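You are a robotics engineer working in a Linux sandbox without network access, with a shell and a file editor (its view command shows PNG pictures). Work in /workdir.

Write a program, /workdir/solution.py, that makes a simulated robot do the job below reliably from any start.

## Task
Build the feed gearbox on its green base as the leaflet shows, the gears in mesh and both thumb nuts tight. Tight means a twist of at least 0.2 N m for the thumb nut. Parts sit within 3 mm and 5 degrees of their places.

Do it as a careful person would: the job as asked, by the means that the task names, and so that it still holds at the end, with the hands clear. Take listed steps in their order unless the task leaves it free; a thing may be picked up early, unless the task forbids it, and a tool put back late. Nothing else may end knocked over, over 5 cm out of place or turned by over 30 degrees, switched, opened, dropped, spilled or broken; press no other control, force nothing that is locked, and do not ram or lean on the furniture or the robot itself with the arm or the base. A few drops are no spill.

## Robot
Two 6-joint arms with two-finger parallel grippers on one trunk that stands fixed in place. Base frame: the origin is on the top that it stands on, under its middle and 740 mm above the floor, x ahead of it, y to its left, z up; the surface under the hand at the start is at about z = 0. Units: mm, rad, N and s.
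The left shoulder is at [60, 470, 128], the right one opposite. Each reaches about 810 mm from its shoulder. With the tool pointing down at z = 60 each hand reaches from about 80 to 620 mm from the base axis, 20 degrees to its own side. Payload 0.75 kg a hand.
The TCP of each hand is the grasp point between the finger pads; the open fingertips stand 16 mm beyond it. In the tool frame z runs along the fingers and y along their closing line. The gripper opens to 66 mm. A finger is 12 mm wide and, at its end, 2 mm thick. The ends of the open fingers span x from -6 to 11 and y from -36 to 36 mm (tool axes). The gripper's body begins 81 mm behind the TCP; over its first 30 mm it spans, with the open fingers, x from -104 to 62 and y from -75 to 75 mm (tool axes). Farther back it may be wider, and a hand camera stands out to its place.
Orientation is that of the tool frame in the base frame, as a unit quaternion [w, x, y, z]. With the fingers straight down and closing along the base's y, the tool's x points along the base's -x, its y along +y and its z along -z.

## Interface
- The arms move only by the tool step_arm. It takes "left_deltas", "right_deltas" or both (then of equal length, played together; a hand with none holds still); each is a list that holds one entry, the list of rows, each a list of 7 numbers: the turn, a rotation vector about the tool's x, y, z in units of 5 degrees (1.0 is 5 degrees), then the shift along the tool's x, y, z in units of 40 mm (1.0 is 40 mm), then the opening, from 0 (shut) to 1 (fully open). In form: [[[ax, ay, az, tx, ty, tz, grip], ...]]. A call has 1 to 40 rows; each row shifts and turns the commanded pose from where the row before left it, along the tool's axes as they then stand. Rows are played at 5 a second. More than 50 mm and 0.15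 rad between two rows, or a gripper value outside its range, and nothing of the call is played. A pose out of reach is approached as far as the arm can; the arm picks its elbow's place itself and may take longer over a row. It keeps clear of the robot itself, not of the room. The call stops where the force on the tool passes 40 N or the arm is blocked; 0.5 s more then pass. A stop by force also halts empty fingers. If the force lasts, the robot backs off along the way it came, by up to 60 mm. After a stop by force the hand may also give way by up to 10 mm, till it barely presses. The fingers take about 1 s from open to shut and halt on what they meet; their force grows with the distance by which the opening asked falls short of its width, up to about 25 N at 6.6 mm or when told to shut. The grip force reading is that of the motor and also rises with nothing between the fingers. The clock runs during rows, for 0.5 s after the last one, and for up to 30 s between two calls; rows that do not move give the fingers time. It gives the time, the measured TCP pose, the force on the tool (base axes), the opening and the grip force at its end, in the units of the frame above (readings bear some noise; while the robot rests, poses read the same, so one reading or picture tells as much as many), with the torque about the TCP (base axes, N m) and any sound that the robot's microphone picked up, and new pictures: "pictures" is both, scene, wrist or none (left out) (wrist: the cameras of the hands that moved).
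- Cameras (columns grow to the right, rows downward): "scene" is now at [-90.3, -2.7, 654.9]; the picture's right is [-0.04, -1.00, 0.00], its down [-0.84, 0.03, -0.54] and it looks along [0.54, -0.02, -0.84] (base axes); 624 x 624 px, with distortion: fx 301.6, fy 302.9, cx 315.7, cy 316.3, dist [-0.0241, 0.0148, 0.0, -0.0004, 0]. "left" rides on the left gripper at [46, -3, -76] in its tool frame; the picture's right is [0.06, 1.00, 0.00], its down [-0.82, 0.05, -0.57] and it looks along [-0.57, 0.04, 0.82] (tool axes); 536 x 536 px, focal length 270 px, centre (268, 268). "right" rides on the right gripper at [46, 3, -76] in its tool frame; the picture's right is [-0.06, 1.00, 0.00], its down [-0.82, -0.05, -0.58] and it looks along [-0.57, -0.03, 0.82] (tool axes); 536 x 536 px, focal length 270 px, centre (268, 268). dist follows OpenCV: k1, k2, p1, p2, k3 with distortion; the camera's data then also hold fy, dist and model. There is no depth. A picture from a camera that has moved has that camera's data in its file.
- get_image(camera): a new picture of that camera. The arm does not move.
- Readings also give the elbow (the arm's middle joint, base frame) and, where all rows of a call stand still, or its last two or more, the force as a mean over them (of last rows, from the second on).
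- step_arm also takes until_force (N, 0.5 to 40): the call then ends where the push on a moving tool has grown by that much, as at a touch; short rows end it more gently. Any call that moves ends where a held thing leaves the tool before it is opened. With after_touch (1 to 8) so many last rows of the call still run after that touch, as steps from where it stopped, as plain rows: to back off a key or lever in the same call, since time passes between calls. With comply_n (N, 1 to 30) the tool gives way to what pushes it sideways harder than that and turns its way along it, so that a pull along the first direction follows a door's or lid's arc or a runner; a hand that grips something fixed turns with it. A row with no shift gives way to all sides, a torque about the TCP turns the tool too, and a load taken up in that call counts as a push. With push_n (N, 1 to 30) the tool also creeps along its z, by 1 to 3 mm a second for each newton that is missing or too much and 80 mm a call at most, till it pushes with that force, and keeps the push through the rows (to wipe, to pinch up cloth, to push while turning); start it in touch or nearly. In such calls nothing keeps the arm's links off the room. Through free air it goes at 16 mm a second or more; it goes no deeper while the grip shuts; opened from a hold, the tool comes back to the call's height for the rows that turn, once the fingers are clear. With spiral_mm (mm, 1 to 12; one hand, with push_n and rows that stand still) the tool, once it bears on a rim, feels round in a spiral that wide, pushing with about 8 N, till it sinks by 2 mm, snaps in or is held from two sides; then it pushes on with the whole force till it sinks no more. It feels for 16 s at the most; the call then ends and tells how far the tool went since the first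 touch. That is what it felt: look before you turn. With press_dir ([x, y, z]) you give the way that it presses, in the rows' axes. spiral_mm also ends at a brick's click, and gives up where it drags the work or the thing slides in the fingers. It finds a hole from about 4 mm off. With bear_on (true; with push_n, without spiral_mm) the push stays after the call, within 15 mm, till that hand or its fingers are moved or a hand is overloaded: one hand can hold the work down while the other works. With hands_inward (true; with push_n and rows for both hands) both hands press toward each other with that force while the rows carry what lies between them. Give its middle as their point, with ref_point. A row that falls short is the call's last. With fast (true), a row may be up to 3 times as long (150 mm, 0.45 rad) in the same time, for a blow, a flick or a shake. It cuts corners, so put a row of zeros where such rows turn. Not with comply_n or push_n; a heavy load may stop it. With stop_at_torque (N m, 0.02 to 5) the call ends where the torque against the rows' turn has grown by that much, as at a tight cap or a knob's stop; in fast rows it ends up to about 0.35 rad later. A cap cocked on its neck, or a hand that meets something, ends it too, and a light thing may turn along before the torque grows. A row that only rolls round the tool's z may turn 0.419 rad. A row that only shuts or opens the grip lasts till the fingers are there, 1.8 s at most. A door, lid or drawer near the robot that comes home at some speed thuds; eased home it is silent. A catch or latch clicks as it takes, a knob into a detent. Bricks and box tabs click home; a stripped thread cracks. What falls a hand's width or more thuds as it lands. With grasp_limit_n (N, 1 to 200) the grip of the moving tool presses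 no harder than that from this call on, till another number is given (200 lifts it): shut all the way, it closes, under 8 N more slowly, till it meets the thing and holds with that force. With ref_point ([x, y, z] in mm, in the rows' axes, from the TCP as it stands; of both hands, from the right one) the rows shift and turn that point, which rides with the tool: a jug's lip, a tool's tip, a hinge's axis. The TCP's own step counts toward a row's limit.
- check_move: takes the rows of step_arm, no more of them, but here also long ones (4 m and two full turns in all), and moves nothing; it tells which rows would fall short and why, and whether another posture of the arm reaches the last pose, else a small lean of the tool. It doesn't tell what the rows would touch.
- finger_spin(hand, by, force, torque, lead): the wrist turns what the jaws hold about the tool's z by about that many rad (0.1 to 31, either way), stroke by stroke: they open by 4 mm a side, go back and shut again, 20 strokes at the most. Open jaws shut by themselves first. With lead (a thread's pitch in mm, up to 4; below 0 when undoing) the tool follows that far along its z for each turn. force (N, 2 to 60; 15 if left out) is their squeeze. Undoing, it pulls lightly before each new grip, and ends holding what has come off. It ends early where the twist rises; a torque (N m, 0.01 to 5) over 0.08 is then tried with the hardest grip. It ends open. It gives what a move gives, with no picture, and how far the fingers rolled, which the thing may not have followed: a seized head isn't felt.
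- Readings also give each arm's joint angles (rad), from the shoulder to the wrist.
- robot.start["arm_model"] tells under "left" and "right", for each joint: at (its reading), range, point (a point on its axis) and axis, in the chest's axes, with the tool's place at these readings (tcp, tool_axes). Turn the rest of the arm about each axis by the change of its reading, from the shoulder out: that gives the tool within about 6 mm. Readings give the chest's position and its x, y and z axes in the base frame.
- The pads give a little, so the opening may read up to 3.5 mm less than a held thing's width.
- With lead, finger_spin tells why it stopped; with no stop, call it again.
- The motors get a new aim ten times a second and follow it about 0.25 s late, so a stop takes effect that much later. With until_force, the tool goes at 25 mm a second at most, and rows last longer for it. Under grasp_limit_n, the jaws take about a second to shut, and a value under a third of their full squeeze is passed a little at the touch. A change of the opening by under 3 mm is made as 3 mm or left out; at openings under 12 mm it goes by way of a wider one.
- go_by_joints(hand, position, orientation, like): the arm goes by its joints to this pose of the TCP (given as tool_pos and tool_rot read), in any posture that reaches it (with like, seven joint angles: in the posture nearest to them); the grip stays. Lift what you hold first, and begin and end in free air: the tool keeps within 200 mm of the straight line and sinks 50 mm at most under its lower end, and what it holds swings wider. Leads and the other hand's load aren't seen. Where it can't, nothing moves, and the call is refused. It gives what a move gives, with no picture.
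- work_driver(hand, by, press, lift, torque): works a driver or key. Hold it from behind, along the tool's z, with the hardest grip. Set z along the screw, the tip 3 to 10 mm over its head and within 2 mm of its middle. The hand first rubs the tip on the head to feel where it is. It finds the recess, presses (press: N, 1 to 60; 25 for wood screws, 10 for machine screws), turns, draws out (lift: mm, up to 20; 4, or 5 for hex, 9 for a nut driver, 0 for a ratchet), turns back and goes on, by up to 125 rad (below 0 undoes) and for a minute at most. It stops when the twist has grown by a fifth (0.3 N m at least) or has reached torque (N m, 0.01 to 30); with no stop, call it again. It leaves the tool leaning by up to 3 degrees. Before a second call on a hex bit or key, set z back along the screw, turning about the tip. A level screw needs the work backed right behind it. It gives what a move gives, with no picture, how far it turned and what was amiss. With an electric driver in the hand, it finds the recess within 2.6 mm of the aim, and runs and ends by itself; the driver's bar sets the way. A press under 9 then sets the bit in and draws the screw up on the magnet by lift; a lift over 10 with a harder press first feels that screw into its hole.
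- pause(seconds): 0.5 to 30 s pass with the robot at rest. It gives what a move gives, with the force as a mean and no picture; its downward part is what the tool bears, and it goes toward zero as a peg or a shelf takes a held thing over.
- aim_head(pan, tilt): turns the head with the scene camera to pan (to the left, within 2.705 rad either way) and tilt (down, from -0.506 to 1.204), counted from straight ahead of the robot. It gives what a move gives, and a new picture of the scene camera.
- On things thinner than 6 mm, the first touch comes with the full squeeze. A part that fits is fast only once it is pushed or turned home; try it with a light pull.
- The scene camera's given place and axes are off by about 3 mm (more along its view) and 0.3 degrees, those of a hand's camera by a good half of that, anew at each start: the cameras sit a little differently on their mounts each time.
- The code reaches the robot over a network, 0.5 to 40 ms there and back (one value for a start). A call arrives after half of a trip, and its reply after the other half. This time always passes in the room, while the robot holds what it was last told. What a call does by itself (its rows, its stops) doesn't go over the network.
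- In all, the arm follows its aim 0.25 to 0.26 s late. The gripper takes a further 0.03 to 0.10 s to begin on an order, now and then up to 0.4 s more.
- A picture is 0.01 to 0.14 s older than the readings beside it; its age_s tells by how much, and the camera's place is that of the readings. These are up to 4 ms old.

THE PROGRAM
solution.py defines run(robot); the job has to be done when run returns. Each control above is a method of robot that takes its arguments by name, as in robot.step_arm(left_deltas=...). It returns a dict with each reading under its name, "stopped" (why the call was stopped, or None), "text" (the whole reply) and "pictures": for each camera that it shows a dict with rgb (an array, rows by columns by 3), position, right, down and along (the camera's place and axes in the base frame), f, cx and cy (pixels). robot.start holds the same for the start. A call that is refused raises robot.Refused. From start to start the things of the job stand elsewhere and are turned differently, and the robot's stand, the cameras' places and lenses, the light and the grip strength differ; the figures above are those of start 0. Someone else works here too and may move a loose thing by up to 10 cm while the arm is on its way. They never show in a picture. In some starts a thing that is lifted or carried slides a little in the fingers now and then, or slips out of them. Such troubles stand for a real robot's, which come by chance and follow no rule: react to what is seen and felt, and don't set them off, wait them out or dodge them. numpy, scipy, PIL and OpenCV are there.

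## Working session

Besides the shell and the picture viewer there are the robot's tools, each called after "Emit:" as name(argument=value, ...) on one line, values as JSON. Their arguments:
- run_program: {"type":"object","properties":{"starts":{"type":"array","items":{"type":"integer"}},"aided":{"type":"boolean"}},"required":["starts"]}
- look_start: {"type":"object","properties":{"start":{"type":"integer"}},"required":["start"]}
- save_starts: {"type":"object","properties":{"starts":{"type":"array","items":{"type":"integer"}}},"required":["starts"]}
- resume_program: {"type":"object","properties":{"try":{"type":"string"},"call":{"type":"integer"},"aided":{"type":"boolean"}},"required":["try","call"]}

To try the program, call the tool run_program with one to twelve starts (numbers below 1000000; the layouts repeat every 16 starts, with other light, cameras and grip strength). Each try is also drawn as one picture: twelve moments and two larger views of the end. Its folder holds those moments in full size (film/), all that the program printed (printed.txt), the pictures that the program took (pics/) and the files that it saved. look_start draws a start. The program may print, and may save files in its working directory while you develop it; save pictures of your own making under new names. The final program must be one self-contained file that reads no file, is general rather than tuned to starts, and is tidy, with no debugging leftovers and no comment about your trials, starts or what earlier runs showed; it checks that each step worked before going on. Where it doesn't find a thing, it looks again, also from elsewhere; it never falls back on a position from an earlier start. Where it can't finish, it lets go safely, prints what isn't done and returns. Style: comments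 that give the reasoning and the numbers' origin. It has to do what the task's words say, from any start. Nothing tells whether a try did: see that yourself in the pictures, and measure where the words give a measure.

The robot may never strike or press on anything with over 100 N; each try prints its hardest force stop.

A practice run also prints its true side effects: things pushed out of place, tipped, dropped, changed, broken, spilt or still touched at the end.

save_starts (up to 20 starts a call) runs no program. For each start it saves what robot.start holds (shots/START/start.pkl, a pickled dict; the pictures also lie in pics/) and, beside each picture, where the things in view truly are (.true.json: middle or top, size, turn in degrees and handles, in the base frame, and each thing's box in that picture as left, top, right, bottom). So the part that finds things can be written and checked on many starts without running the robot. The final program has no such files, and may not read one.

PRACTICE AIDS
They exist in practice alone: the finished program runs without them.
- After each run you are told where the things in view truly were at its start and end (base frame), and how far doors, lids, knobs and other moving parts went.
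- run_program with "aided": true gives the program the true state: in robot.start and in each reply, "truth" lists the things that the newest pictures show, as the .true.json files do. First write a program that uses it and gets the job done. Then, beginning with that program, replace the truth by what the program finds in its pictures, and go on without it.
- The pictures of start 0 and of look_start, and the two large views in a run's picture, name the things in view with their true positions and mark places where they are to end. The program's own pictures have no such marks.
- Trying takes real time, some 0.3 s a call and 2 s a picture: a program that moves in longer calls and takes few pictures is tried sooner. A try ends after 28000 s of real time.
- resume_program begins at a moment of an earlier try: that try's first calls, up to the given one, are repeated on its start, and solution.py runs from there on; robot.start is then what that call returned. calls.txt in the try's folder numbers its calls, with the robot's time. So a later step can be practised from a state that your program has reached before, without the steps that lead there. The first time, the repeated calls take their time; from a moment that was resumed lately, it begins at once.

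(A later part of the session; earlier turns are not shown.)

```bash
cd /workdir && ls && wc -l src/* && cat src/pa_build.py
```

```text
dev
final.py
pics
runs
shots
solution.py
src
start0
   241 src/p1_geometry.py
   203 src/p2_vision.py
    85 src/p3_parts.py
   323 src/p4_arm.py
    98 src/p5_room.py
   129 src/p6_survey.py
   211 src/p7_bench.py
   124 src/p8_grips.py
   425 src/p9_handling.py
   446 src/pa_build.py
  2285 total


# ======================================================================================
# Building: the leaflet's steps.
# ======================================================================================

SHAFT_TOP, PLATE_TOP = 74.0, POST_TOP + 10
# Each part in the leaflet's order, with its place along the base (x runs to the right of one
# who reads the label), the height of its underside, and that of the rim or tip that it meets first.
STEPS = ([("shaft", x, SHAFT_TOP - 68, BASE_TOP) for x in (0, -HOLE_PITCH, HOLE_PITCH)]
         + [("double gear", 0, BASE_TOP, SHAFT_TOP), ("pinion", -HOLE_PITCH, BASE_TOP, SHAFT_TOP),
            ("collar", HOLE_PITCH, BASE_TOP, SHAFT_TOP), ("output gear", HOLE_PITCH, BASE_TOP + 14, SHAFT_TOP),
            ("plate", 0, POST_TOP, SHAFT_TOP)]
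         + [("bush", x, POST_TOP, SHAFT_TOP) for x in (0, -HOLE_PITCH, HOLE_PITCH)]
         + [("nut", x, PLATE_TOP, STUD_TOP) for x in (-POST_PITCH, POST_PITCH)])
MESHING = ("pinion", "output gear")
# Heights over its seat at which a part meets a second edge: teeth, the studs or the plate's holes.
LEDGES = {"pinion": 12, "output gear": 12, "plate": STUD_TOP - POST_TOP - 3, "bush": 10}
SEATED = 3.5    # the pictures put a part that is on its seat 0 to 2 mm above it
THREAD = 1.25 / (2 * np.pi)     # mm a radian, M8
# Twists on the nut in N m, beyond what the wrist reads while the nut runs free. The first leaves
# a fifth of margin over the 0.2 that are asked; the pads begin to slip at about the second.
TIGHT, VERY_TIGHT = 0.24, 0.29


class Builder(Handler):
    def fetch(self, place):
        """Brings a hand to hold a part for this place, and returns its arm."""
        stuck = []
        # Where the survey shows none, the head looks from other angles, then the spots at which a
        # hand camera saw nothing get a second look, and last the hands search the whole table.
        remedies = [lambda: self.survey(0.35), lambda: self.survey(-0.35), self.survey_afresh, lambda: self.search(place.kind)]
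        for _ in range(20):
            self.survey()
            suspects, self.suspects = self.suspects, []
            if suspects and place.kind != "plate" and self.hunt(place.kind, suspects):
                continue
            parts = self.candidates(place, stuck)
            while remedies and not parts and not stuck:
                remedies.pop(0)()
                parts = self.candidates(place, stuck)
            trace("survey", None, (), [(t.kind, t.pose[:2, 3].astype(int).tolist()) for t in parts])
            if not parts:
                self.nudge(first_of(stuck, "it was not found"), place)
                stuck = []
                continue
            part = parts[0]
            part.become(place.kind, part.pose, part.kinds)
            # If no one grip suits both ends of the way, the part goes by way of a spot on the table.
            goals = itertools.chain([place], [] if part.tumbled else self.free_spots(part, place))
            goal = next((goal for goal in goals if self.plan(part, goal)), None)
            if goal:
                arm = self.pick_up(part, goal)
                if arm and part.tumbled:
                    self.stand_up(arm)
                elif arm and goal is not place:
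                    self.set_aside(arm, goal)
                elif arm:
                    return arm
            elif part in self.identified:
                stuck.append(part)
            else:
                view = self.view_of(part.middle)
                self.examine(view, part, 30) if view else self.dismiss(part)
        raise Trouble("it could not be picked up")

    def candidates(self, place, stuck):
        """The loose things that may be the part for this place: the surest first, then the nearest."""
        return sorted((thing for thing in self.things(*self.fitted, *stuck) if place.kind in thing.kinds),
                      key=lambda thing: (thing.kinds.index(place.kind), len(thing.kinds), thing not in self.identified,
                                         np.linalg.norm(thing.pose[:3, 3] - place.pose[:3, 3])))

    # ---------------------------------------------------------------- measuring at the base

    def register(self, arm, held=()):
        """Measures the held part, the base and what stands on it in one picture, so that what is
        left of the arm's errors drops out between them."""
        view, tip, held = arm.look(), carry(arm.tool, TIP), list(held)
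        if arm.part:
            self.check_hold(arm, view)
            held = [(arm.part.shape, arm.tool @ arm.hold)]
        others = held + self.near(tip, self.base)
        level = upright(self.base.pose[:3, 3] * [1, 1, 0], yaw_of(self.base.pose))
        found = view.fit(self.base.shape, self.base.pose, spread([2, 2, 1.2], [0.3, 0.3, 0.6]), others, level, tip,
                         (6, 4, 3, 2, 1.5, 1.5))
        if found.score < 0.6:
            pushed = view.locate(self.base.shape, spun(level, np.arange(-9, 10, 3) * DEG), spread([10, 10, 1.2], [0.3, 0.3, 3]), 25, others)
            found = pushed if pushed.score > found.score + 0.1 else found
        change = change_between(self.base.pose, found.pose, tip) * [1, 1, 1, 57, 57, 57]   # trace
        if found.score < 0.45:
            trace("register", view, [(self.base.shape, found.pose, others)], "FAILED", found.score, found.count, change)
            raise Trouble("the base is not where it was")
        self.move(self.base, found.pose)
        for part in self.fitted:
            if part.kind in ("shaft", "double gear", "plate"):
                seen = self.measure_fitted(view, part, held)
                if seen.score > 0.55 and seen.count > 40:
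                    self.note_fitted(part, seen.pose)
        trace("register", view, [(t.shape, t.pose, held + self.near(t.pose[:3, 3], t)) for t in [self.base] + self.fitted], found.score, found.count, change)
        return view

    def note_fitted(self, part, seen):
        """A part on its seat is at a known height and level, whatever the picture says; only a shaft leans."""
        position = [*seen[:2, 3], part.place.pose[2, 3]]
        part.pose = pose(position, seen[:3, :3] if part.kind == "shaft" else turned_like(part.place.pose, seen)[:3, :3])
        if part not in self.fitted:
            self.fitted.append(part)
            self.suspects = []

    def measure_fitted(self, view, part, held=(), height=0.0):
        """A part at its place or so far above it. A shaft can lean by 2 degrees in its hole."""
        others = list(held) + self.near(part.pose[:3, 3], part)
        expected = shifted(turned_like(part.place.pose, part.pose), height * UP)
        if part.kind == "shaft":
            return view.fit(part.shape, expected, spread([0.2, 0.2, 1], [1.2, 1.2, 0.01]), others, None,
                            carry(expected, 8 * UP), (6, 4, 3, 2, 1.5))
        if part.shape.teeth:
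            return sight(view, part.kind, expected, spread([0.7, 0.7, 1], [0.7, 0.7, 10]), 1, others)
        return view.fit(part.shape, expected, spread([0.7, 0.7, 1], 0.5), others, reaches=(5, 3, 2, 1.5, 1.5))

    def yaws_at(self, arm, place):
        """The yaws that the held part may have at its place: for a nut, that at the start of a
        stroke; for a wheel, those at which its teeth fall into the gaps of the double gear's."""
        if place.kind == "nut":
            return [yaw_of(inverse(place.pose) @ self.stroke_range(arm, place)[0] @ arm.hold)]
        if place.kind not in MESHING:
            return yaws_for(place.kind)
        teeth = SHAPES[place.kind].teeth
        double = next(part for part in self.fitted if part.kind == "double gear")
        yaw = yaw_of(inverse(self.base.pose) @ double.pose)
        # Count in pitches from the line between the shafts to a tooth, on both wheels in the
        # same sense: in mesh the two counts add up to one half.
        if place.kind == "pinion":
            other, towards = (yaw + np.pi / 26 - np.pi) * 26 / (2 * np.pi), 0
        else:
            other, towards = yaw * 14 / (2 * np.pi), np.pi - np.pi / 26
        return towards + (0.5 - other + np.arange(teeth)) * 2 * np.pi / teeth

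    def tool_for(self, arm, place, yaw, height):
        """The tool pose that has the held part so far above its place. On a shaft it follows the shaft's lean."""
        goal = place.pose @ upright(height * UP, yaw)
        for shaft in self.fitted:
            if shaft.kind == "shaft" and place.kind != "plate" and shaft.place.frame[0, 3] == place.frame[0, 3] and height > 14:
                goal[:2, 3] = carry(shaft.pose, min(goal[2, 3] - shaft.pose[2, 3], 68) * UP)[:2]
        return goal @ inverse(arm.hold)

    def offset(self, arm, place):
        """Where the held part is, seen from its place."""
        return (inverse(place.pose) @ arm.tool @ arm.hold)[:3, 3]

    # ---------------------------------------------------------------- fitting

    def approach(self, arm, place, yaws):
        """Brings the part to 3 mm over its entry, looking twice on the way. Returns its yaw."""
        yaw = self.bring(arm, place, yaws)
        self.register(arm)
        arm.come_down(self.tool_for(arm, place, yaw, place.depth + 11), (0,), arm.hold[:3, 3], 3, pictures="wrist")
        self.register(arm)
        arm.come_down(self.tool_for(arm, place, yaw, place.depth + 3), (3, 0), arm.hold[:3, 3], 0.8)
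        arm.settle()
        trace_pose("above", self, arm, place)
        return yaw

    def sink(self, arm, place, yaw, height, radius=0.0, rock=0.0, **options):
        """Aims the part at a height, and returns where it gets to. The arm yields 2 mm to the
        newton, so a rim stops it gently. A chamfer catches it from 1.5 mm off; to catch it from
        farther, it circles on the way with this radius, and a wheel rocks by this angle. The
        last rows run straight, so that the part is not left pressed to one side."""
        top = (inverse(place.pose) @ arm.true_tool(arm.aim) @ arm.hold)[2, 3]
        rows = 38 if radius else int(abs(top - height) / 2.5) + 1
        tools = []
        for share in np.arange(1, rows + 1) / rows:
            swell = np.clip(8 * min(share, 0.88 - share), 0, 1)
            tool = self.tool_for(arm, place, yaw + swell * rock * np.sin(7 * np.pi * share), top + share * (height - top))
            tools.append(shifted(tool, swell * radius * heading(10 * np.pi * share)))
        arm.follow(arm.angles_for(tools, arm.aim)[0], rest=2, touching=True, **options)
        trace_pose(f"sink {height:.0f} r{radius}", self, arm, place)
        return self.offset(arm, place)[2]

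    def pass_edge(self, arm, place, yaw, edge, radius, rock=0.0):
        """Feels the part past an edge at this height, and tells whether it has got past."""
        height = self.sink(arm, place, yaw, edge - 8, radius, rock)
        # Friction in the joints can hold the arm back by some mm, which a firmer push tells from a rim.
        if edge - 4 < height < edge - 0.5:
            height = self.sink(arm, place, yaw, edge - 13)
        return height < edge - 4

    def enter(self, arm, place):
        """Starts the part on its shaft or stud, or in its hole."""
        for radius in (1.6, 2.2, 2.8, 2.0):
            yaw = self.approach(arm, place, self.yaws_at(arm, place))
            if place.kind == "nut":
                # A nut stays on the tip until it is turned, so the picture has to tell.
                self.sink(arm, place, yaw, place.depth - 7, radius - 0.6, pictures="wrist")
                self.register(arm)
                trace_pose("nut on", self, arm, place)
                if np.hypot(*self.offset(arm, place)[:2]) < 2:
                    return
            elif self.pass_edge(arm, place, yaw, place.depth, radius):
                return
            trace("MISSED")
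            self.sink(arm, place, yaw, place.depth + 15)
        raise Trouble(f"the {place.kind} did not enter")

    def seat(self, arm, place):
        """Takes a part that has entered down to its seat, or as far as it will go."""
        turned = yaw_of(inverse(place.pose) @ arm.tool @ arm.hold)
        yaw = min(self.yaws_at(arm, place), key=lambda other: abs(wrap(other - turned)))
        ledge = LEDGES.get(place.kind)
        if ledge and self.offset(arm, place)[2] > ledge - 4:
            pitch = 2 * np.pi / arm.part.shape.teeth if place.kind in MESHING else 0.0
            for radius, rock in [(1.0, 0.15), (1.5, 0.7), (2.5, 0.7)]:
                self.sink(arm, place, yaw, ledge + 2)
                if self.pass_edge(arm, place, yaw, ledge, radius, rock * pitch):
                    break
                trace("LEDGE")
            else:
                return
        while self.offset(arm, place)[2] > 14:
            aim = max(self.offset(arm, place)[2] - 15, 4)
            if self.sink(arm, place, yaw, aim) > aim + 6 and self.sink(arm, place, yaw, aim, 1.5) > aim + 6:
                trace("JAMMED")
                return
        if self.sink(arm, place, yaw, -4) > SEATED:
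            trace("HIGH")
            self.sink(arm, place, yaw, -6, 1.3)

    def find_at(self, arm, place, left):
        """The part that the hand camera sees at the place or above it, or None. `left` is the
        part that the fingers have just let go of there, if any."""
        part = left or Thing(place.kind, place.pose)
        part.place = place
        if np.linalg.norm((arm.tool - place.pose)[:2, 3]) > 60:
            arm.opening = open_gap(part.kind, 7)
            self.travel(arm, shifted(self.grip_at(arm, part), (place.depth + 30) * UP), pictures="wrist")
        view = self.register(arm, [(part.shape, part.pose)] if left else [])
        heights = {0, LEDGES.get(place.kind, 6), np.clip((part.pose - place.pose)[2, 3], 0, place.depth)}
        # The edges of an empty place can agree by up to 0.55; a higher reading has to fit clearly better.
        tries = [(0.1 * (height > 0), self.measure_fitted(view, part, height=height)) for height in heights]
        seen = best_after_margins(tries)
        trace("released", None, (), seen.score, seen.count, (inverse(place.pose) @ seen.pose)[:3, 3], truly(part.kind, seen.pose))
        part.pose = seen.pose
        return part if seen.score > (0.35 if left else 0.6) else None

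    def grip_at(self, arm, part):
        """A tool pose that grips a part at its place or above it."""
        if part.kind == "nut":
            return shifted(self.stroke_range(arm, part.place)[0], (part.pose - part.place.pose)[:3, 3])
        plan = self.plan(part, part.place, [arm])
        if not plan:
            raise Trouble(f"the hand has no room to take the {part.kind} again")
        return plan[2]

    def take_again(self, arm, part):
        """Grips a part that has stopped short of its seat."""
        trace("AGAIN")
        tool = self.grip_at(arm, part)
        arm.grip(open_gap(part.kind, 5))
        self.travel(arm, shifted(tool, LOOK_HEIGHT * UP))
        arm.follow(arm.line(shifted(tool, 24 * UP), 10))
        with self.trying(tool):
            self.close_on(arm, part, tool)
        arm.settle()

    # ---------------------------------------------------------------- the nuts

    def stroke_range(self, arm, place):
        """Tool poses at the nut, 0.1 rad apart in the sense that tightens, through the longest
        stretch in which the wrist can roll and the hand has room."""
        middle = place.pose @ grip_pose("nut", 0, 0)
        rolled = arm.angles_for(middle)[0] @ arm.roll
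        tools = np.array([middle @ upright([0, 0, 0], angle - rolled) for angle in np.arange(-2.4, 2.41, 0.1)])
        free = room_for_hand(self.things(), tools, open_gap("nut", 5)) > 2
        stretches, count = ndimage.label(free)
        if count == 0:
            raise Trouble("the hand has no room to turn the nut")
        return tools[stretches == np.bincount(stretches)[1:].argmax() + 1]

    def turn_nut(self, arm, angle, step, **options):
        count = max(round(angle / step), 1)
        tools = [shifted(arm.tool @ upright([0, 0, 0], angle * share), -THREAD * angle * share * UP)
                 for share in np.arange(1, count + 1) / count]
        arm.follow(arm.angles_for(tools, arm.angles + np.outer(np.arange(1, count + 1) / count, angle * arm.roll))[0], **options)
        return arm.reply[arm.side + "_wrist_torque"][2]

    def tighten(self, arm, drag):
        """Adds twist in small steps, and returns the most that the nut has had. Pads that slip
        on the knurls walk off the nut, so it ends at the first signs of that."""
        start, twists = arm.tool[:3, 3], [0.0]
        for step in range(12):
            twists.append(self.turn_nut(arm, 0.04, 0.04, rest=2) - drag)
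            trace("twist", None, (), twists[-1], arm.tool[:3, 3], arm.gap)
            most = np.convolve(twists, [0.5, 0.5], "valid").max()      # of two readings, against their noise
            running_free = step == 3 and most < 0.08
            slipping = most > TIGHT and twists[-1] < most or np.linalg.norm(arm.tool[:3, 3] - start) > 1.5
            if most > VERY_TIGHT or running_free or slipping:
                break
        return most

    def screw_on(self, arm, place):
        """Turns the nut down stroke by stroke, looking at it before each new grip, until it is tight."""
        tools = self.stroke_range(arm, place)
        # The last 0.5 rad of the range are kept for tightening; a call has room for 3.9 rad.
        stroke = min(0.1 * (len(tools) - 6), 3.9)
        height, drags, twist = min(self.offset(arm, place)[2], place.depth - 1), [0.1], 0.0
        nut, arm.part = arm.part, None
        nut.place, nut.pose = place, arm.tool @ arm.hold
        trace_state("nut", self, arm, place, nut)
        # The thread takes about 40 rad. Once the nut bears, it is only turned in small steps.
        for _ in range(int(60 / stroke) + 6):
            gripped, bears = arm.tool[:3, 3], twist > 0.1
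            if not bears:
                # Slowly, as a stop takes 0.25 s to act, and 0.3 rad past the seat the pads would slip.
                drags.append(self.turn_nut(arm, stroke, 0.1, stop_at_torque=0.15))
                trace("stroke", None, (), stroke, drags[-1], arm.tool[:3, 3] - gripped, arm.gap, arm.reply["stopped"])
                height -= THREAD * stroke
                bears = arm.reply["stopped"] or drags[-1] > 0.2
            self.check_nut_grip(arm, gripped)
            twist = self.tighten(arm, np.median(np.abs(drags))) if bears else 0.0
            self.check_nut_grip(arm, gripped)
            arm.grip(open_gap("nut", 5))
            start = pose(arm.tool[:3, 3], tools[0][:3, :3])
            back = arm.angles_for(start)[0] - arm.angles
            arm.follow(arm.angles + np.linspace(0, 1, int(np.abs(back).max() / 0.14) + 6)[1:, None] * back, pictures="wrist")
            seen = self.measure_fitted(self.register(arm), nut, height=max(height, 0))
            height = (inverse(place.pose) @ seen.pose)[2, 3]
            trace("nut seen", None, (), seen.score, (inverse(place.pose) @ seen.pose)[:3, 3], twist, truly("nut", seen.pose))
            if seen.score < 0.4:
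                raise Trouble("it can't be made out on its stud")
            nut.pose = seen.pose
            # A nut that binds at the top of its thread gives twist as well, but it is seen
            # 7 to 9 mm over the plate, and a seated one 1 to 4 mm.
            if twist > TIGHT and height < 5.5:
                self.note_fitted(nut, nut.pose)
                return arm.lift(45)
            start[:3, 3] = carry(nut.pose, GRIPS["nut"][1] * UP) - start[:3, :3] @ pinch_point("nut")
            arm.come_down(start, (), pinch_point("nut"), 0.8)
            arm.grip(0)
            self.check_nut_grip(arm, start[:3, 3])
        raise Trouble("it did not become tight")

    def check_nut_grip(self, arm, gripped):
        """Fingers that have left the nut's middle would push the loose base about by the nut."""
        if arm.gap < GRIPS["nut"][0] - 2 or np.linalg.norm(arm.tool[:2, 3] - gripped[:2]) > 6:
            raise Trouble("the fingers have come off it")

    # ---------------------------------------------------------------- the whole job

    def release(self, place):
        """Opens the hands and raises them clear. A part that has entered is let go where it is,
        and returned: drawn off again, it could bind and bring its shaft along. Any other is kept."""
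        left = None
        for arm in self.arms:
            if arm.part:
                offset = self.offset(arm, place)
                if np.hypot(*offset[:2]) < 6 and offset[2] < place.depth - 3:
                    left, arm.part = arm.part, None
                    left.pose = arm.tool @ arm.hold
            if arm.opening == 0 and not arm.part:
                arm.grip(max(arm.gap + 8, open_gap(place.kind, 4)))
                arm.lift(20 if place.kind == "shaft" else 45, pictures="wrist")
            elif arm.tool[2, 3] < 120:
                arm.lift(45)
        return left

    def put_down(self, place):
        """Stands what a hand still holds on the table, so that it can be taken in a fresh grip."""
        for arm in self.arms:
            if arm.part and arm.part.tumbled:
                self.stand_up(arm)
            elif arm.part:
                arm.part.pose = arm.tool @ arm.hold
                spots = (spot for spot in self.free_spots(arm.part, place)
                         if self.best_yaw(arm, spot, yaws_for(spot.kind)) is not None)
                self.set_aside(arm, first_of(spots, f"there is no room to put the {place.kind} down"))

    def fit_part(self, place):
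        """Fits a part and checks it. Each round goes on from wherever the one before has left it."""
        self.place, arm, troubled = place, None, False
        for attempt in range(8):
            try:
                left = self.release(place) if attempt else None
                if troubled:
                    self.survey()
                troubled = False
                self.put_down(place)
                part = arm and self.find_at(arm, place, left)
                if not part:
                    arm = None      # nothing is at the place, even if the next line fails
                    arm = self.fetch(place)
                    self.enter(arm, place)
                elif place.kind != "nut" and (part.pose - place.pose)[2, 3] < SEATED:
                    return self.note_fitted(part, part.pose)
                else:
                    self.take_again(arm, part)
                if place.kind == "nut":
                    return self.screw_on(arm, place)
                self.seat(arm, place)
            except (Trouble, self.robot.Refused) as trouble:
                trace("TROUBLE", None, (), trouble)
                print(f"Trouble with the {place.kind}: {trouble}.")
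                troubled = True
                trace_state("trouble", self, place)
        raise Trouble(f"the {place.kind} could not be fitted")

    def prepare(self):
        """Finds the base, if need be with the head turned, and calibrates both arms on it."""
        for pan in (0, 0.35, -0.35):
            if "base" not in self.large:
                self.survey(pan)
        if "base" not in self.large:
            raise Trouble("the base was not found")
        for arm in self.arms:
            self.calibrate(arm)

    def build(self):
        """Fits what is not fitted yet, in the leaflet's order."""
        for kind, x, z, entry in STEPS[len(self.fitted):]:
            trace_state(f"step{len(self.fitted)}", self)
            self.fit_part(Place(kind, pose([x, 0, z]), self.base, entry - z))

    def withdraw(self):
        """Leaves the hands empty and clear, however far the job has got. A step that fails does
        not keep the next one from being tried."""
        steps = [functools.partial(self.park, arm) for arm in self.arms]
        if self.place and len(self.fitted) < len(STEPS):
            steps = [functools.partial(step, self.place) for step in (self.release, self.put_down)] + steps
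        for step in steps:
            try:
                step()
            except (Trouble, self.robot.Refused) as trouble:
                print(f"While clearing the hands: {trouble}.")


def run(robot):
    builder = Builder(robot)
    try:
        builder.prepare()
        builder.build()
        trace("DONE")
        print("The gearbox is built, with both nuts tight.")
    except (Trouble, robot.Refused) as trouble:
        trace("EXC", None, (), trouble)
        missing = ", ".join(kind for kind, *_ in STEPS[len(builder.fitted):])
        print(f"The job is not finished, as {trouble}. Not fitted: {missing}.")
    builder.withdraw()
```

```bash
cd /workdir && cat src/p4_arm.py
```

```text
# ======================================================================================
# The hand, in the tool frame. A finger's points give y from the face of its pad outward;
# they were measured in the hand camera's pictures, the body is that of the data sheet.
# ======================================================================================

FULL_GAP = 66.0
TIP = np.array([2.5, 0.0, 16.0])    # the middle between the fingertips
FINGER_EDGES = np.array([[(5.5, -0.06, 16), (-1, -0.06, 16)], [(-2.71, 0.26, 12.6), (-21.73, 5.58, -39.4)],
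                         [(9.09, 2.54, 12.6), (16.19, 20.14, -24.4)]])
FINGER_OUTLINE = np.array([(7.5, 2, 16), (7.5, 0, 16), (-2, 0, 16), (-22, 5.6, -40), (-30, 7.5, -62),
                           (-30, 90, -62), (30, 60, -50), (16.2, 20.1, -24.4)])
# The robot keeps its hand off its own foot: by check_move, these points stay about 148 mm from the foot's
# axis. The rest of the distance allows for the difference between a pose as it is read and as it is.
GUARDED, GUARD_RADIUS = np.array([(0, 48, -75), (0, -48, -75), (17, 0, -126), (-37, 0, -227)]), 160


def both_fingers(points, gap):
    return [(points + [0, gap / 2, 0]) * [1, side, 1] for side in (1, -1)]


def finger_shape(gap):
    shape = Shape()
    for start, end in np.vstack(both_fingers(FINGER_EDGES, gap)):
        shape.line(start, end, 1.5)
    return shape


def hand_points(gap):
    """Points on the fingers, the body with its camera and the wrist, and the room each needs:
    little at the fingertips, which are set with care, and more where the points lie wide apart."""
    finger = [(x, y, 16 - h) for h in (0, 5, 11, 18, 27, 38, 52, 66, 82)
              for x in np.linspace(-3 - 0.36 * h, 8 + 0.3 * h, 3 + h // 30) for y in (0.09 * h, 2 + 0.48 * h)]
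    body = [(x, y, z) for x in np.linspace(-104, 62, 9) for y in np.linspace(-75, 75, 7) for z in (-81, -111)
            if z == -81 or abs(y) == 75 or x in (-104, 62)]
    camera = [(x, y, -68) for x in (40, 66) for y in (-20, 0, 20)]
    wrist = [(55 * np.cos(a), 55 * np.sin(a), z) for a in np.arange(8) * np.pi / 4 for z in (-150, -190, -235)]
    points = np.vstack(both_fingers(np.array(finger), gap) + [body, camera, wrist])
    return points, np.interp(points[:, 2], [-68, -50, 16], [8, 3, 1])


# ======================================================================================
# An arm: where it truly is for what it reads, and how to bring it to a true pose.
# ======================================================================================

JOINTS = [0, 1, 3, 4, 5, 6]         # the readings list a seventh joint that never moves


class Arm:
    # Errors that are calibrated, with their expected sizes: the joints' zeros (rad), their
    # bending under gravity (rad per N m), the foot's place and the camera's mount (mm, rad).
    ZEROS, BENDS, FOOT, MOUNT = np.s_[:6], np.s_[6:12], np.s_[12:15], np.s_[15:]
    SIZES = np.r_[[2.5 * DEG] * 6, [0.003] * 6, 5, 5, 1.5, [2.0] * 3, [0.2 * DEG] * 3]

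    def __init__(self, robot, side):
        self.robot, self.side = robot, side
        model, chest = robot.start["arm_model"][side], np.array(robot.start["chest position"])
        self.zero = np.array(model["at"])[JOINTS]
        self.limits = np.array(model["range"])[JOINTS].T
        self.origins = np.array(model["point"])[JOINTS] + chest
        self.axes = unit(np.array(model["axis"])[JOINTS])
        self.rest = pose(model["tcp"] + chest, square_axes(np.transpose(model["tool_axes"])))
        self.shoulder = self.origins[1]
        # What a radian of turn about the tool's z does to the joints: the arms are mirror images.
        self.roll = np.r_[np.zeros(5), np.sign(self.axes[5] @ self.rest[:3, 2])]
        self.mount = pose([46, -3 if side == "left" else 3, -76],
                          (inverse(self.rest) @ View(robot.start["pictures"][side]).camera)[:3, :3])
        self.usual, self.sizes = np.zeros(len(self.SIZES)), self.SIZES.copy()
        self.errors = self.usual.copy()
        self.sightings = []
        self.opening = FULL_GAP
        self.slack = self.lead = self.aim = np.zeros(6)
        # The thing in the fingers, and its pose in the tool frame: as last seen, and as it was taken.
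        self.part = self.hold = self.first_hold = None
        self.lost = None    # a part that has slipped out and is not looked for yet, and where it did
        self.note(robot.start)
        self.guess_command()

    # ---------------------------------------------------------------- kinematics

    def chain(self, angles):
        """Tool poses, and the joints' origins and axes, for one set of angles or many."""
        turns = np.asarray(angles) - self.zero
        frame = np.broadcast_to(np.eye(4), turns.shape[:-1] + (4, 4))
        origins, axes = [], []
        for k, (origin, axis) in enumerate(zip(self.origins, self.axes)):
            origins.append(frame[..., :3, :3] @ origin + frame[..., :3, 3])
            axes.append(frame[..., :3, :3] @ axis)
            twist = np.zeros((4, 4))
            twist[:3, :3], twist[:3, 3] = np.cross(np.eye(3), axis), np.cross(origin, axis)
            angle = turns[..., k, None, None]
            frame = frame @ (np.eye(4) + np.sin(angle) * twist + (1 - np.cos(angle)) * (twist @ twist))
        return frame @ self.rest, np.stack(origins, -2), np.stack(axes, -2)

    def jacobian(self, angles):
        tool, origins, axes = self.chain(angles)
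        return tool, np.concatenate([np.cross(axes, tool[..., None, :3, 3] - origins), axes], -1).swapaxes(-1, -2)

    def solve(self, targets, guess=None):
        """Joint angles for tool poses, elbow up, and whether they get there."""
        if guess is None:
            # Waist toward the target, a middle reach, and the roll that gives the target's yaw.
            waist = self.bearing(targets[..., :3, 3]) - self.bearing(self.rest[:3, 3])
            yaw = np.arctan2(-targets[..., 0, 1], targets[..., 1, 1])
            guess = np.tile([0, 0.4, 1.2, 0, 1.4, 0], waist.shape + (1,))
            guess[..., 0] = self.zero[0] + waist * self.axes[0, 2]
            guess[..., 5] = wrap(self.zero[5] + (yaw - waist) * self.axes[5, 2])
        angles = np.array(np.broadcast_to(guess, targets.shape[:-2] + (6,)))
        scale = np.array([1, 1, 1, 200, 200, 200])
        for _ in range(20):
            tool, slopes = self.jacobian(angles)
            spin = np.cross(tool[..., :3, :3], targets[..., :3, :3], axis=-2).sum(-1) / 2
            miss = np.concatenate([targets[..., :3, 3] - tool[..., :3, 3], spin], -1) * scale
            if np.abs(miss).max() < 0.005:
                break
            slopes = (slopes * scale[:, None]).swapaxes(-1, -2)
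            step = np.linalg.solve(slopes @ slopes.swapaxes(-1, -2) + 25 * np.eye(6), slopes @ miss[..., None])[..., 0]
            angles += step / np.maximum(np.abs(step).max(-1, keepdims=True) / 0.4, 1)
        return angles, np.abs(miss).max(-1) < 0.5

    def bearing(self, points):
        return np.arctan2(points[..., 1] - self.shoulder[1], points[..., 0] - self.shoulder[0])

    def loads(self, angles):
        """Gravity's torque on each joint (N m), from rough masses at elbow, wrist and hand."""
        tool, origins, axes = self.chain(angles)
        hand = tool[..., :3, 3] - 100 * tool[..., :3, 2]
        torque = np.zeros(np.shape(angles))
        for place, newtons, joints in [(origins[..., 2, :], 8, 2), (origins[..., 4, :], 7, 4), (hand, 8, 6)]:
            torque[..., :joints] -= newtons / 1000 * np.cross(axes, place[..., None, :] - origins)[..., :joints, 2]
        return torque

    # ---------------------------------------------------------------- calibration

    def true_tool(self, angles, errors=None):
        errors = self.errors if errors is None else errors
        tool = self.chain(angles + errors[self.ZEROS] + errors[self.BENDS] * self.loads(angles))[0]
        tool[..., :3, 3] += errors[self.FOOT]
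        return tool

    def true_mount(self, errors=None):
        return changed(self.mount, (self.errors if errors is None else errors)[self.MOUNT])

    def angles_for(self, targets, guess=None):
        """What the joints have to read for the tool to be truly at these poses."""
        targets = np.array(targets)
        targets[..., :3, 3] -= self.errors[self.FOOT]
        angles, reached = self.solve(targets, guess)
        return angles - self.errors[self.ZEROS] - self.errors[self.BENDS] * self.loads(angles), reached

    @property
    def tool(self):
        return self.true_tool(self.angles)

    def learn(self, view, sighting, frame, doubt):
        """Refits the errors, with a new sighting of a thing whose pose is known within `doubt`."""
        lever = np.eye(6)
        lever[:3, 3:] = np.cross(np.eye(3), view.camera[:3, 3] - sighting.pose[:3, 3])
        # Play in the gears leaves about 0.4 mm and 0.1 degrees that no calibration explains.
        covariance = np.linalg.inv(sighting.weight + 1e-3 * np.eye(6)) + doubt + lever @ spread(0.4, 0.1) @ lever.T
        self.sightings.append((self.angles, inverse(view.camera) @ sighting.pose, frame,
                               np.linalg.inv(np.linalg.cholesky(covariance))))
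        self.refit()

    def refit(self):
        angles, seen, known, whiten = (np.array(column) for column in zip(*self.sightings))

        def misfit(scaled):
            errors = self.usual + scaled * self.sizes
            found = self.true_tool(angles, errors) @ self.true_mount(errors) @ seen
            miss = np.c_[found[:, :3, 3] - known[:, :3, 3],
                         turn_vector(found[:, :3, :3] @ known[:, :3, :3].swapaxes(1, 2))]
            return np.r_[scaled, (whiten @ miss[..., None]).ravel()]

        start = (self.errors - self.usual) / self.sizes
        self.errors = self.usual + self.sizes * least_squares(misfit, start, loss="soft_l1", f_scale=3).x

    def set_mount(self, change):
        self.usual[self.MOUNT], self.sizes[self.MOUNT] = change, np.r_[[0.4] * 3, [0.15 * DEG] * 3]
        self.refit()

    def check_mount(self, view):
        """Where this picture of the open fingers puts the camera in the tool frame."""
        fingers = View(view.picture, self.mount)
        found = fingers.fit(finger_shape(self.gap), np.eye(4), spread(2.0, 0.17), pivot=self.mount[:3, 3],
                            reaches=(8, 6, 4, 3, 2, 1.5))
        return change_between(self.mount, inverse(found.pose) @ self.mount), found.score

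    # ---------------------------------------------------------------- moving

    def note(self, reply):
        self.reply = reply
        w, x, y, z = reply[self.side + "_tool_rot"]
        read = pose(reply[self.side + "_tool_pos"], Rotation.from_quat([x, y, z, w]).as_matrix())
        # The pose is read more finely than the joints, so the angles are worked back from it.
        self.angles = self.solve(read, np.array(reply[self.side + "_joint angles"])[JOINTS])[0]
        self.gap = reply[self.side + "_finger_gap"]
        return reply

    def guess_command(self):
        """After a stop the commanded pose is not told: it lies above the reading by
        the sag of the soft joints, which is 2 mrad for each N m of gravity."""
        self.command = self.chain(self.angles - 0.002 * self.loads(self.angles) + self.slack)[0]

    def play(self, commands, **options):
        """Sends commanded poses as rows, 40 to a call, until they are done or stopped."""
        for first in range(0, len(commands), 40):
            rows = []
            for command in commands[first:first + 40]:
                step = inverse(self.command) @ command
                rows.append([*(turn_vector(step[:3, :3]) / (5 * DEG)).tolist(), *(step[:3, 3] / 40).tolist(),
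                             float(self.opening / FULL_GAP)])
                self.command = command
            last = first + 40 >= len(commands)
            call = options if last else {k: v for k, v in options.items() if k != "pictures"}
            reply = self.note(self.robot.step_arm(**{self.side + "_deltas": [rows]}, **call))
            fell_short = "out of reach" in reply["text"]
            if reply["stopped"] or fell_short:
                self.guess_command()
            if self.part and self.gap < GRIPS[self.part.kind][0] - 6:
                self.lost, self.part = (self.part, self.tool[:3, 3]), None
                raise Trouble("it slipped out of the fingers")
            if fell_short:
                raise Trouble(f"the {self.side} arm fell short of its goal")
            if reply["stopped"]:
                if "stop_at_torque" in options:
                    break
                raise Trouble(f"the {self.side} arm was {reply['stopped']}")
        return reply

    def grip(self, opening, **options):
        self.opening = min(opening, FULL_GAP)
        return self.play([self.command], **options)

    def dead_band(self, angles):
        """How far each joint's command has to lead it to overcome its friction (rad)."""
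        reach = np.hypot(*(self.chain(angles)[0][:2, 3] - self.shoulder[:2]))
        return np.array([4.5, 1.5 + 0.019 * reach, 7.5, 2, 2, 4]) / 1000

    def settle(self):
        """Takes the present readings as the aim, and what the command leads them by as the sag."""
        self.aim = self.angles
        self.lead = self.solve(self.command, self.angles)[0] - self.angles - self.slack

    def follow(self, path, rest=1, touching=False, **options):
        """Moves the joints through these readings. The command keeps its lead against gravity,
        and crosses a joint's dead band where that joint turns back. A hand that is touching
        something goes on from its last aim, so that its push does not build up from call to call."""
        if not touching:
            self.settle()
        commands = []
        for angles in path:
            band = self.dead_band(angles)
            self.slack = np.clip(self.slack + 15 * (angles - self.aim), -band, band)
            commands.append(self.chain(angles + self.lead + self.slack)[0])
            self.aim = angles
        return self.play(self.in_steps(commands) + commands[-1:] * rest, **options)

    def in_steps(self, commands):
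        """Divides what is too long for a row (50 mm, 0.15 rad)."""
        result = [self.command]
        for command in commands:
            start, change = result[-1], change_between(result[-1], command)
            count = int(max(np.linalg.norm(change[:3]) / 48, np.linalg.norm(change[3:]) / 0.145)) + 1
            result += [changed(start, change * (k + 1) / count) for k in range(count)]
        return result[1:]

    def line(self, target, step=25.0, start=None):
        """Readings along a straight line to a true pose, `step` mm a row."""
        start = self.angles if start is None else start
        first = self.true_tool(start)
        change = change_between(first, target)
        count = int(max(np.linalg.norm(change[:3]), 300 * np.linalg.norm(change[3:])) / step) + 1
        return self.angles_for([changed(first, change * (k + 1) / count) for k in range(count)], start)[0]

    def lift(self, height, **options):
        """Straight up, or where the arm would have to stretch for that, drawing in as it rises."""
        inward = unit((self.shoulder - self.tool[:3, 3]) * [1, 1, 0])
        for share in (0, 0.3, 0.7):
            target = shifted(self.tool, height * (UP + share * inward))
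            if self.angles_for(target, self.angles)[1]:
                return self.follow(self.line(target, 8), **options)

    def miss(self, target, point=TIP):
        """The change that would bring the tool to a true pose, at this point of the tool."""
        return change_between(self.tool, target, carry(self.tool, point))

    def come_down(self, target, heights, point=TIP, within=1.0, **options):
        """Lowers the tool onto a true pose by way of these heights. The joints keep turning the
        same way, so that each step takes out what friction left over from the one before."""
        for height in heights:
            self.follow(self.line(shifted(target, height * UP), 8), **options)
        for _ in range(4):
            miss = self.miss(target, point)
            if np.hypot(*miss[:2]) < within and abs(miss[2]) < 1.5 * within:
                break
            # Each move lands with a fresh scatter of its own, so a full correction would overshoot.
            self.follow(self.line(changed(self.tool, 0.75 * miss, carry(self.tool, point)), 8), **options)

    def arc(self, start, end):
        """Readings for a sweep by the joints, with the height changing evenly."""
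        first, last = self.true_tool(start), self.true_tool(end)
        count = int(max(np.linalg.norm(last[:3, 3] - first[:3, 3]) / 36, np.abs(end - start).max() / 0.125)) + 1
        share = np.arange(1, count + 1) / count
        angles = start + share[:, None] * (end - start)
        tools = self.true_tool(angles)
        tools[:, 2, 3] = first[2, 3] + share * (last[2, 3] - first[2, 3])
        level, reached = self.angles_for(tools, angles)
        return np.where(reached[:, None], level, angles)

    def look(self):
        """The hand camera's picture, taken with the last move if there is one."""
        picture = (self.reply.get("pictures") or {}).get(self.side)
        if picture is None or self.reply is self.robot.start:
            picture = self.robot.get_image(camera=self.side)["pictures"][self.side]
        view = View(picture, self.true_mount())
        blind = np.zeros(view.blind.shape, np.uint8)
        cv2.fillPoly(blind, [view.project(outline).astype(np.int32)
                             for outline in both_fingers(FINGER_OUTLINE, self.gap)], 1)
        view.blind = cv2.dilate(blind, np.ones((7, 7), np.uint8)) > 0
        view.camera = self.tool @ view.camera
        return view
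```

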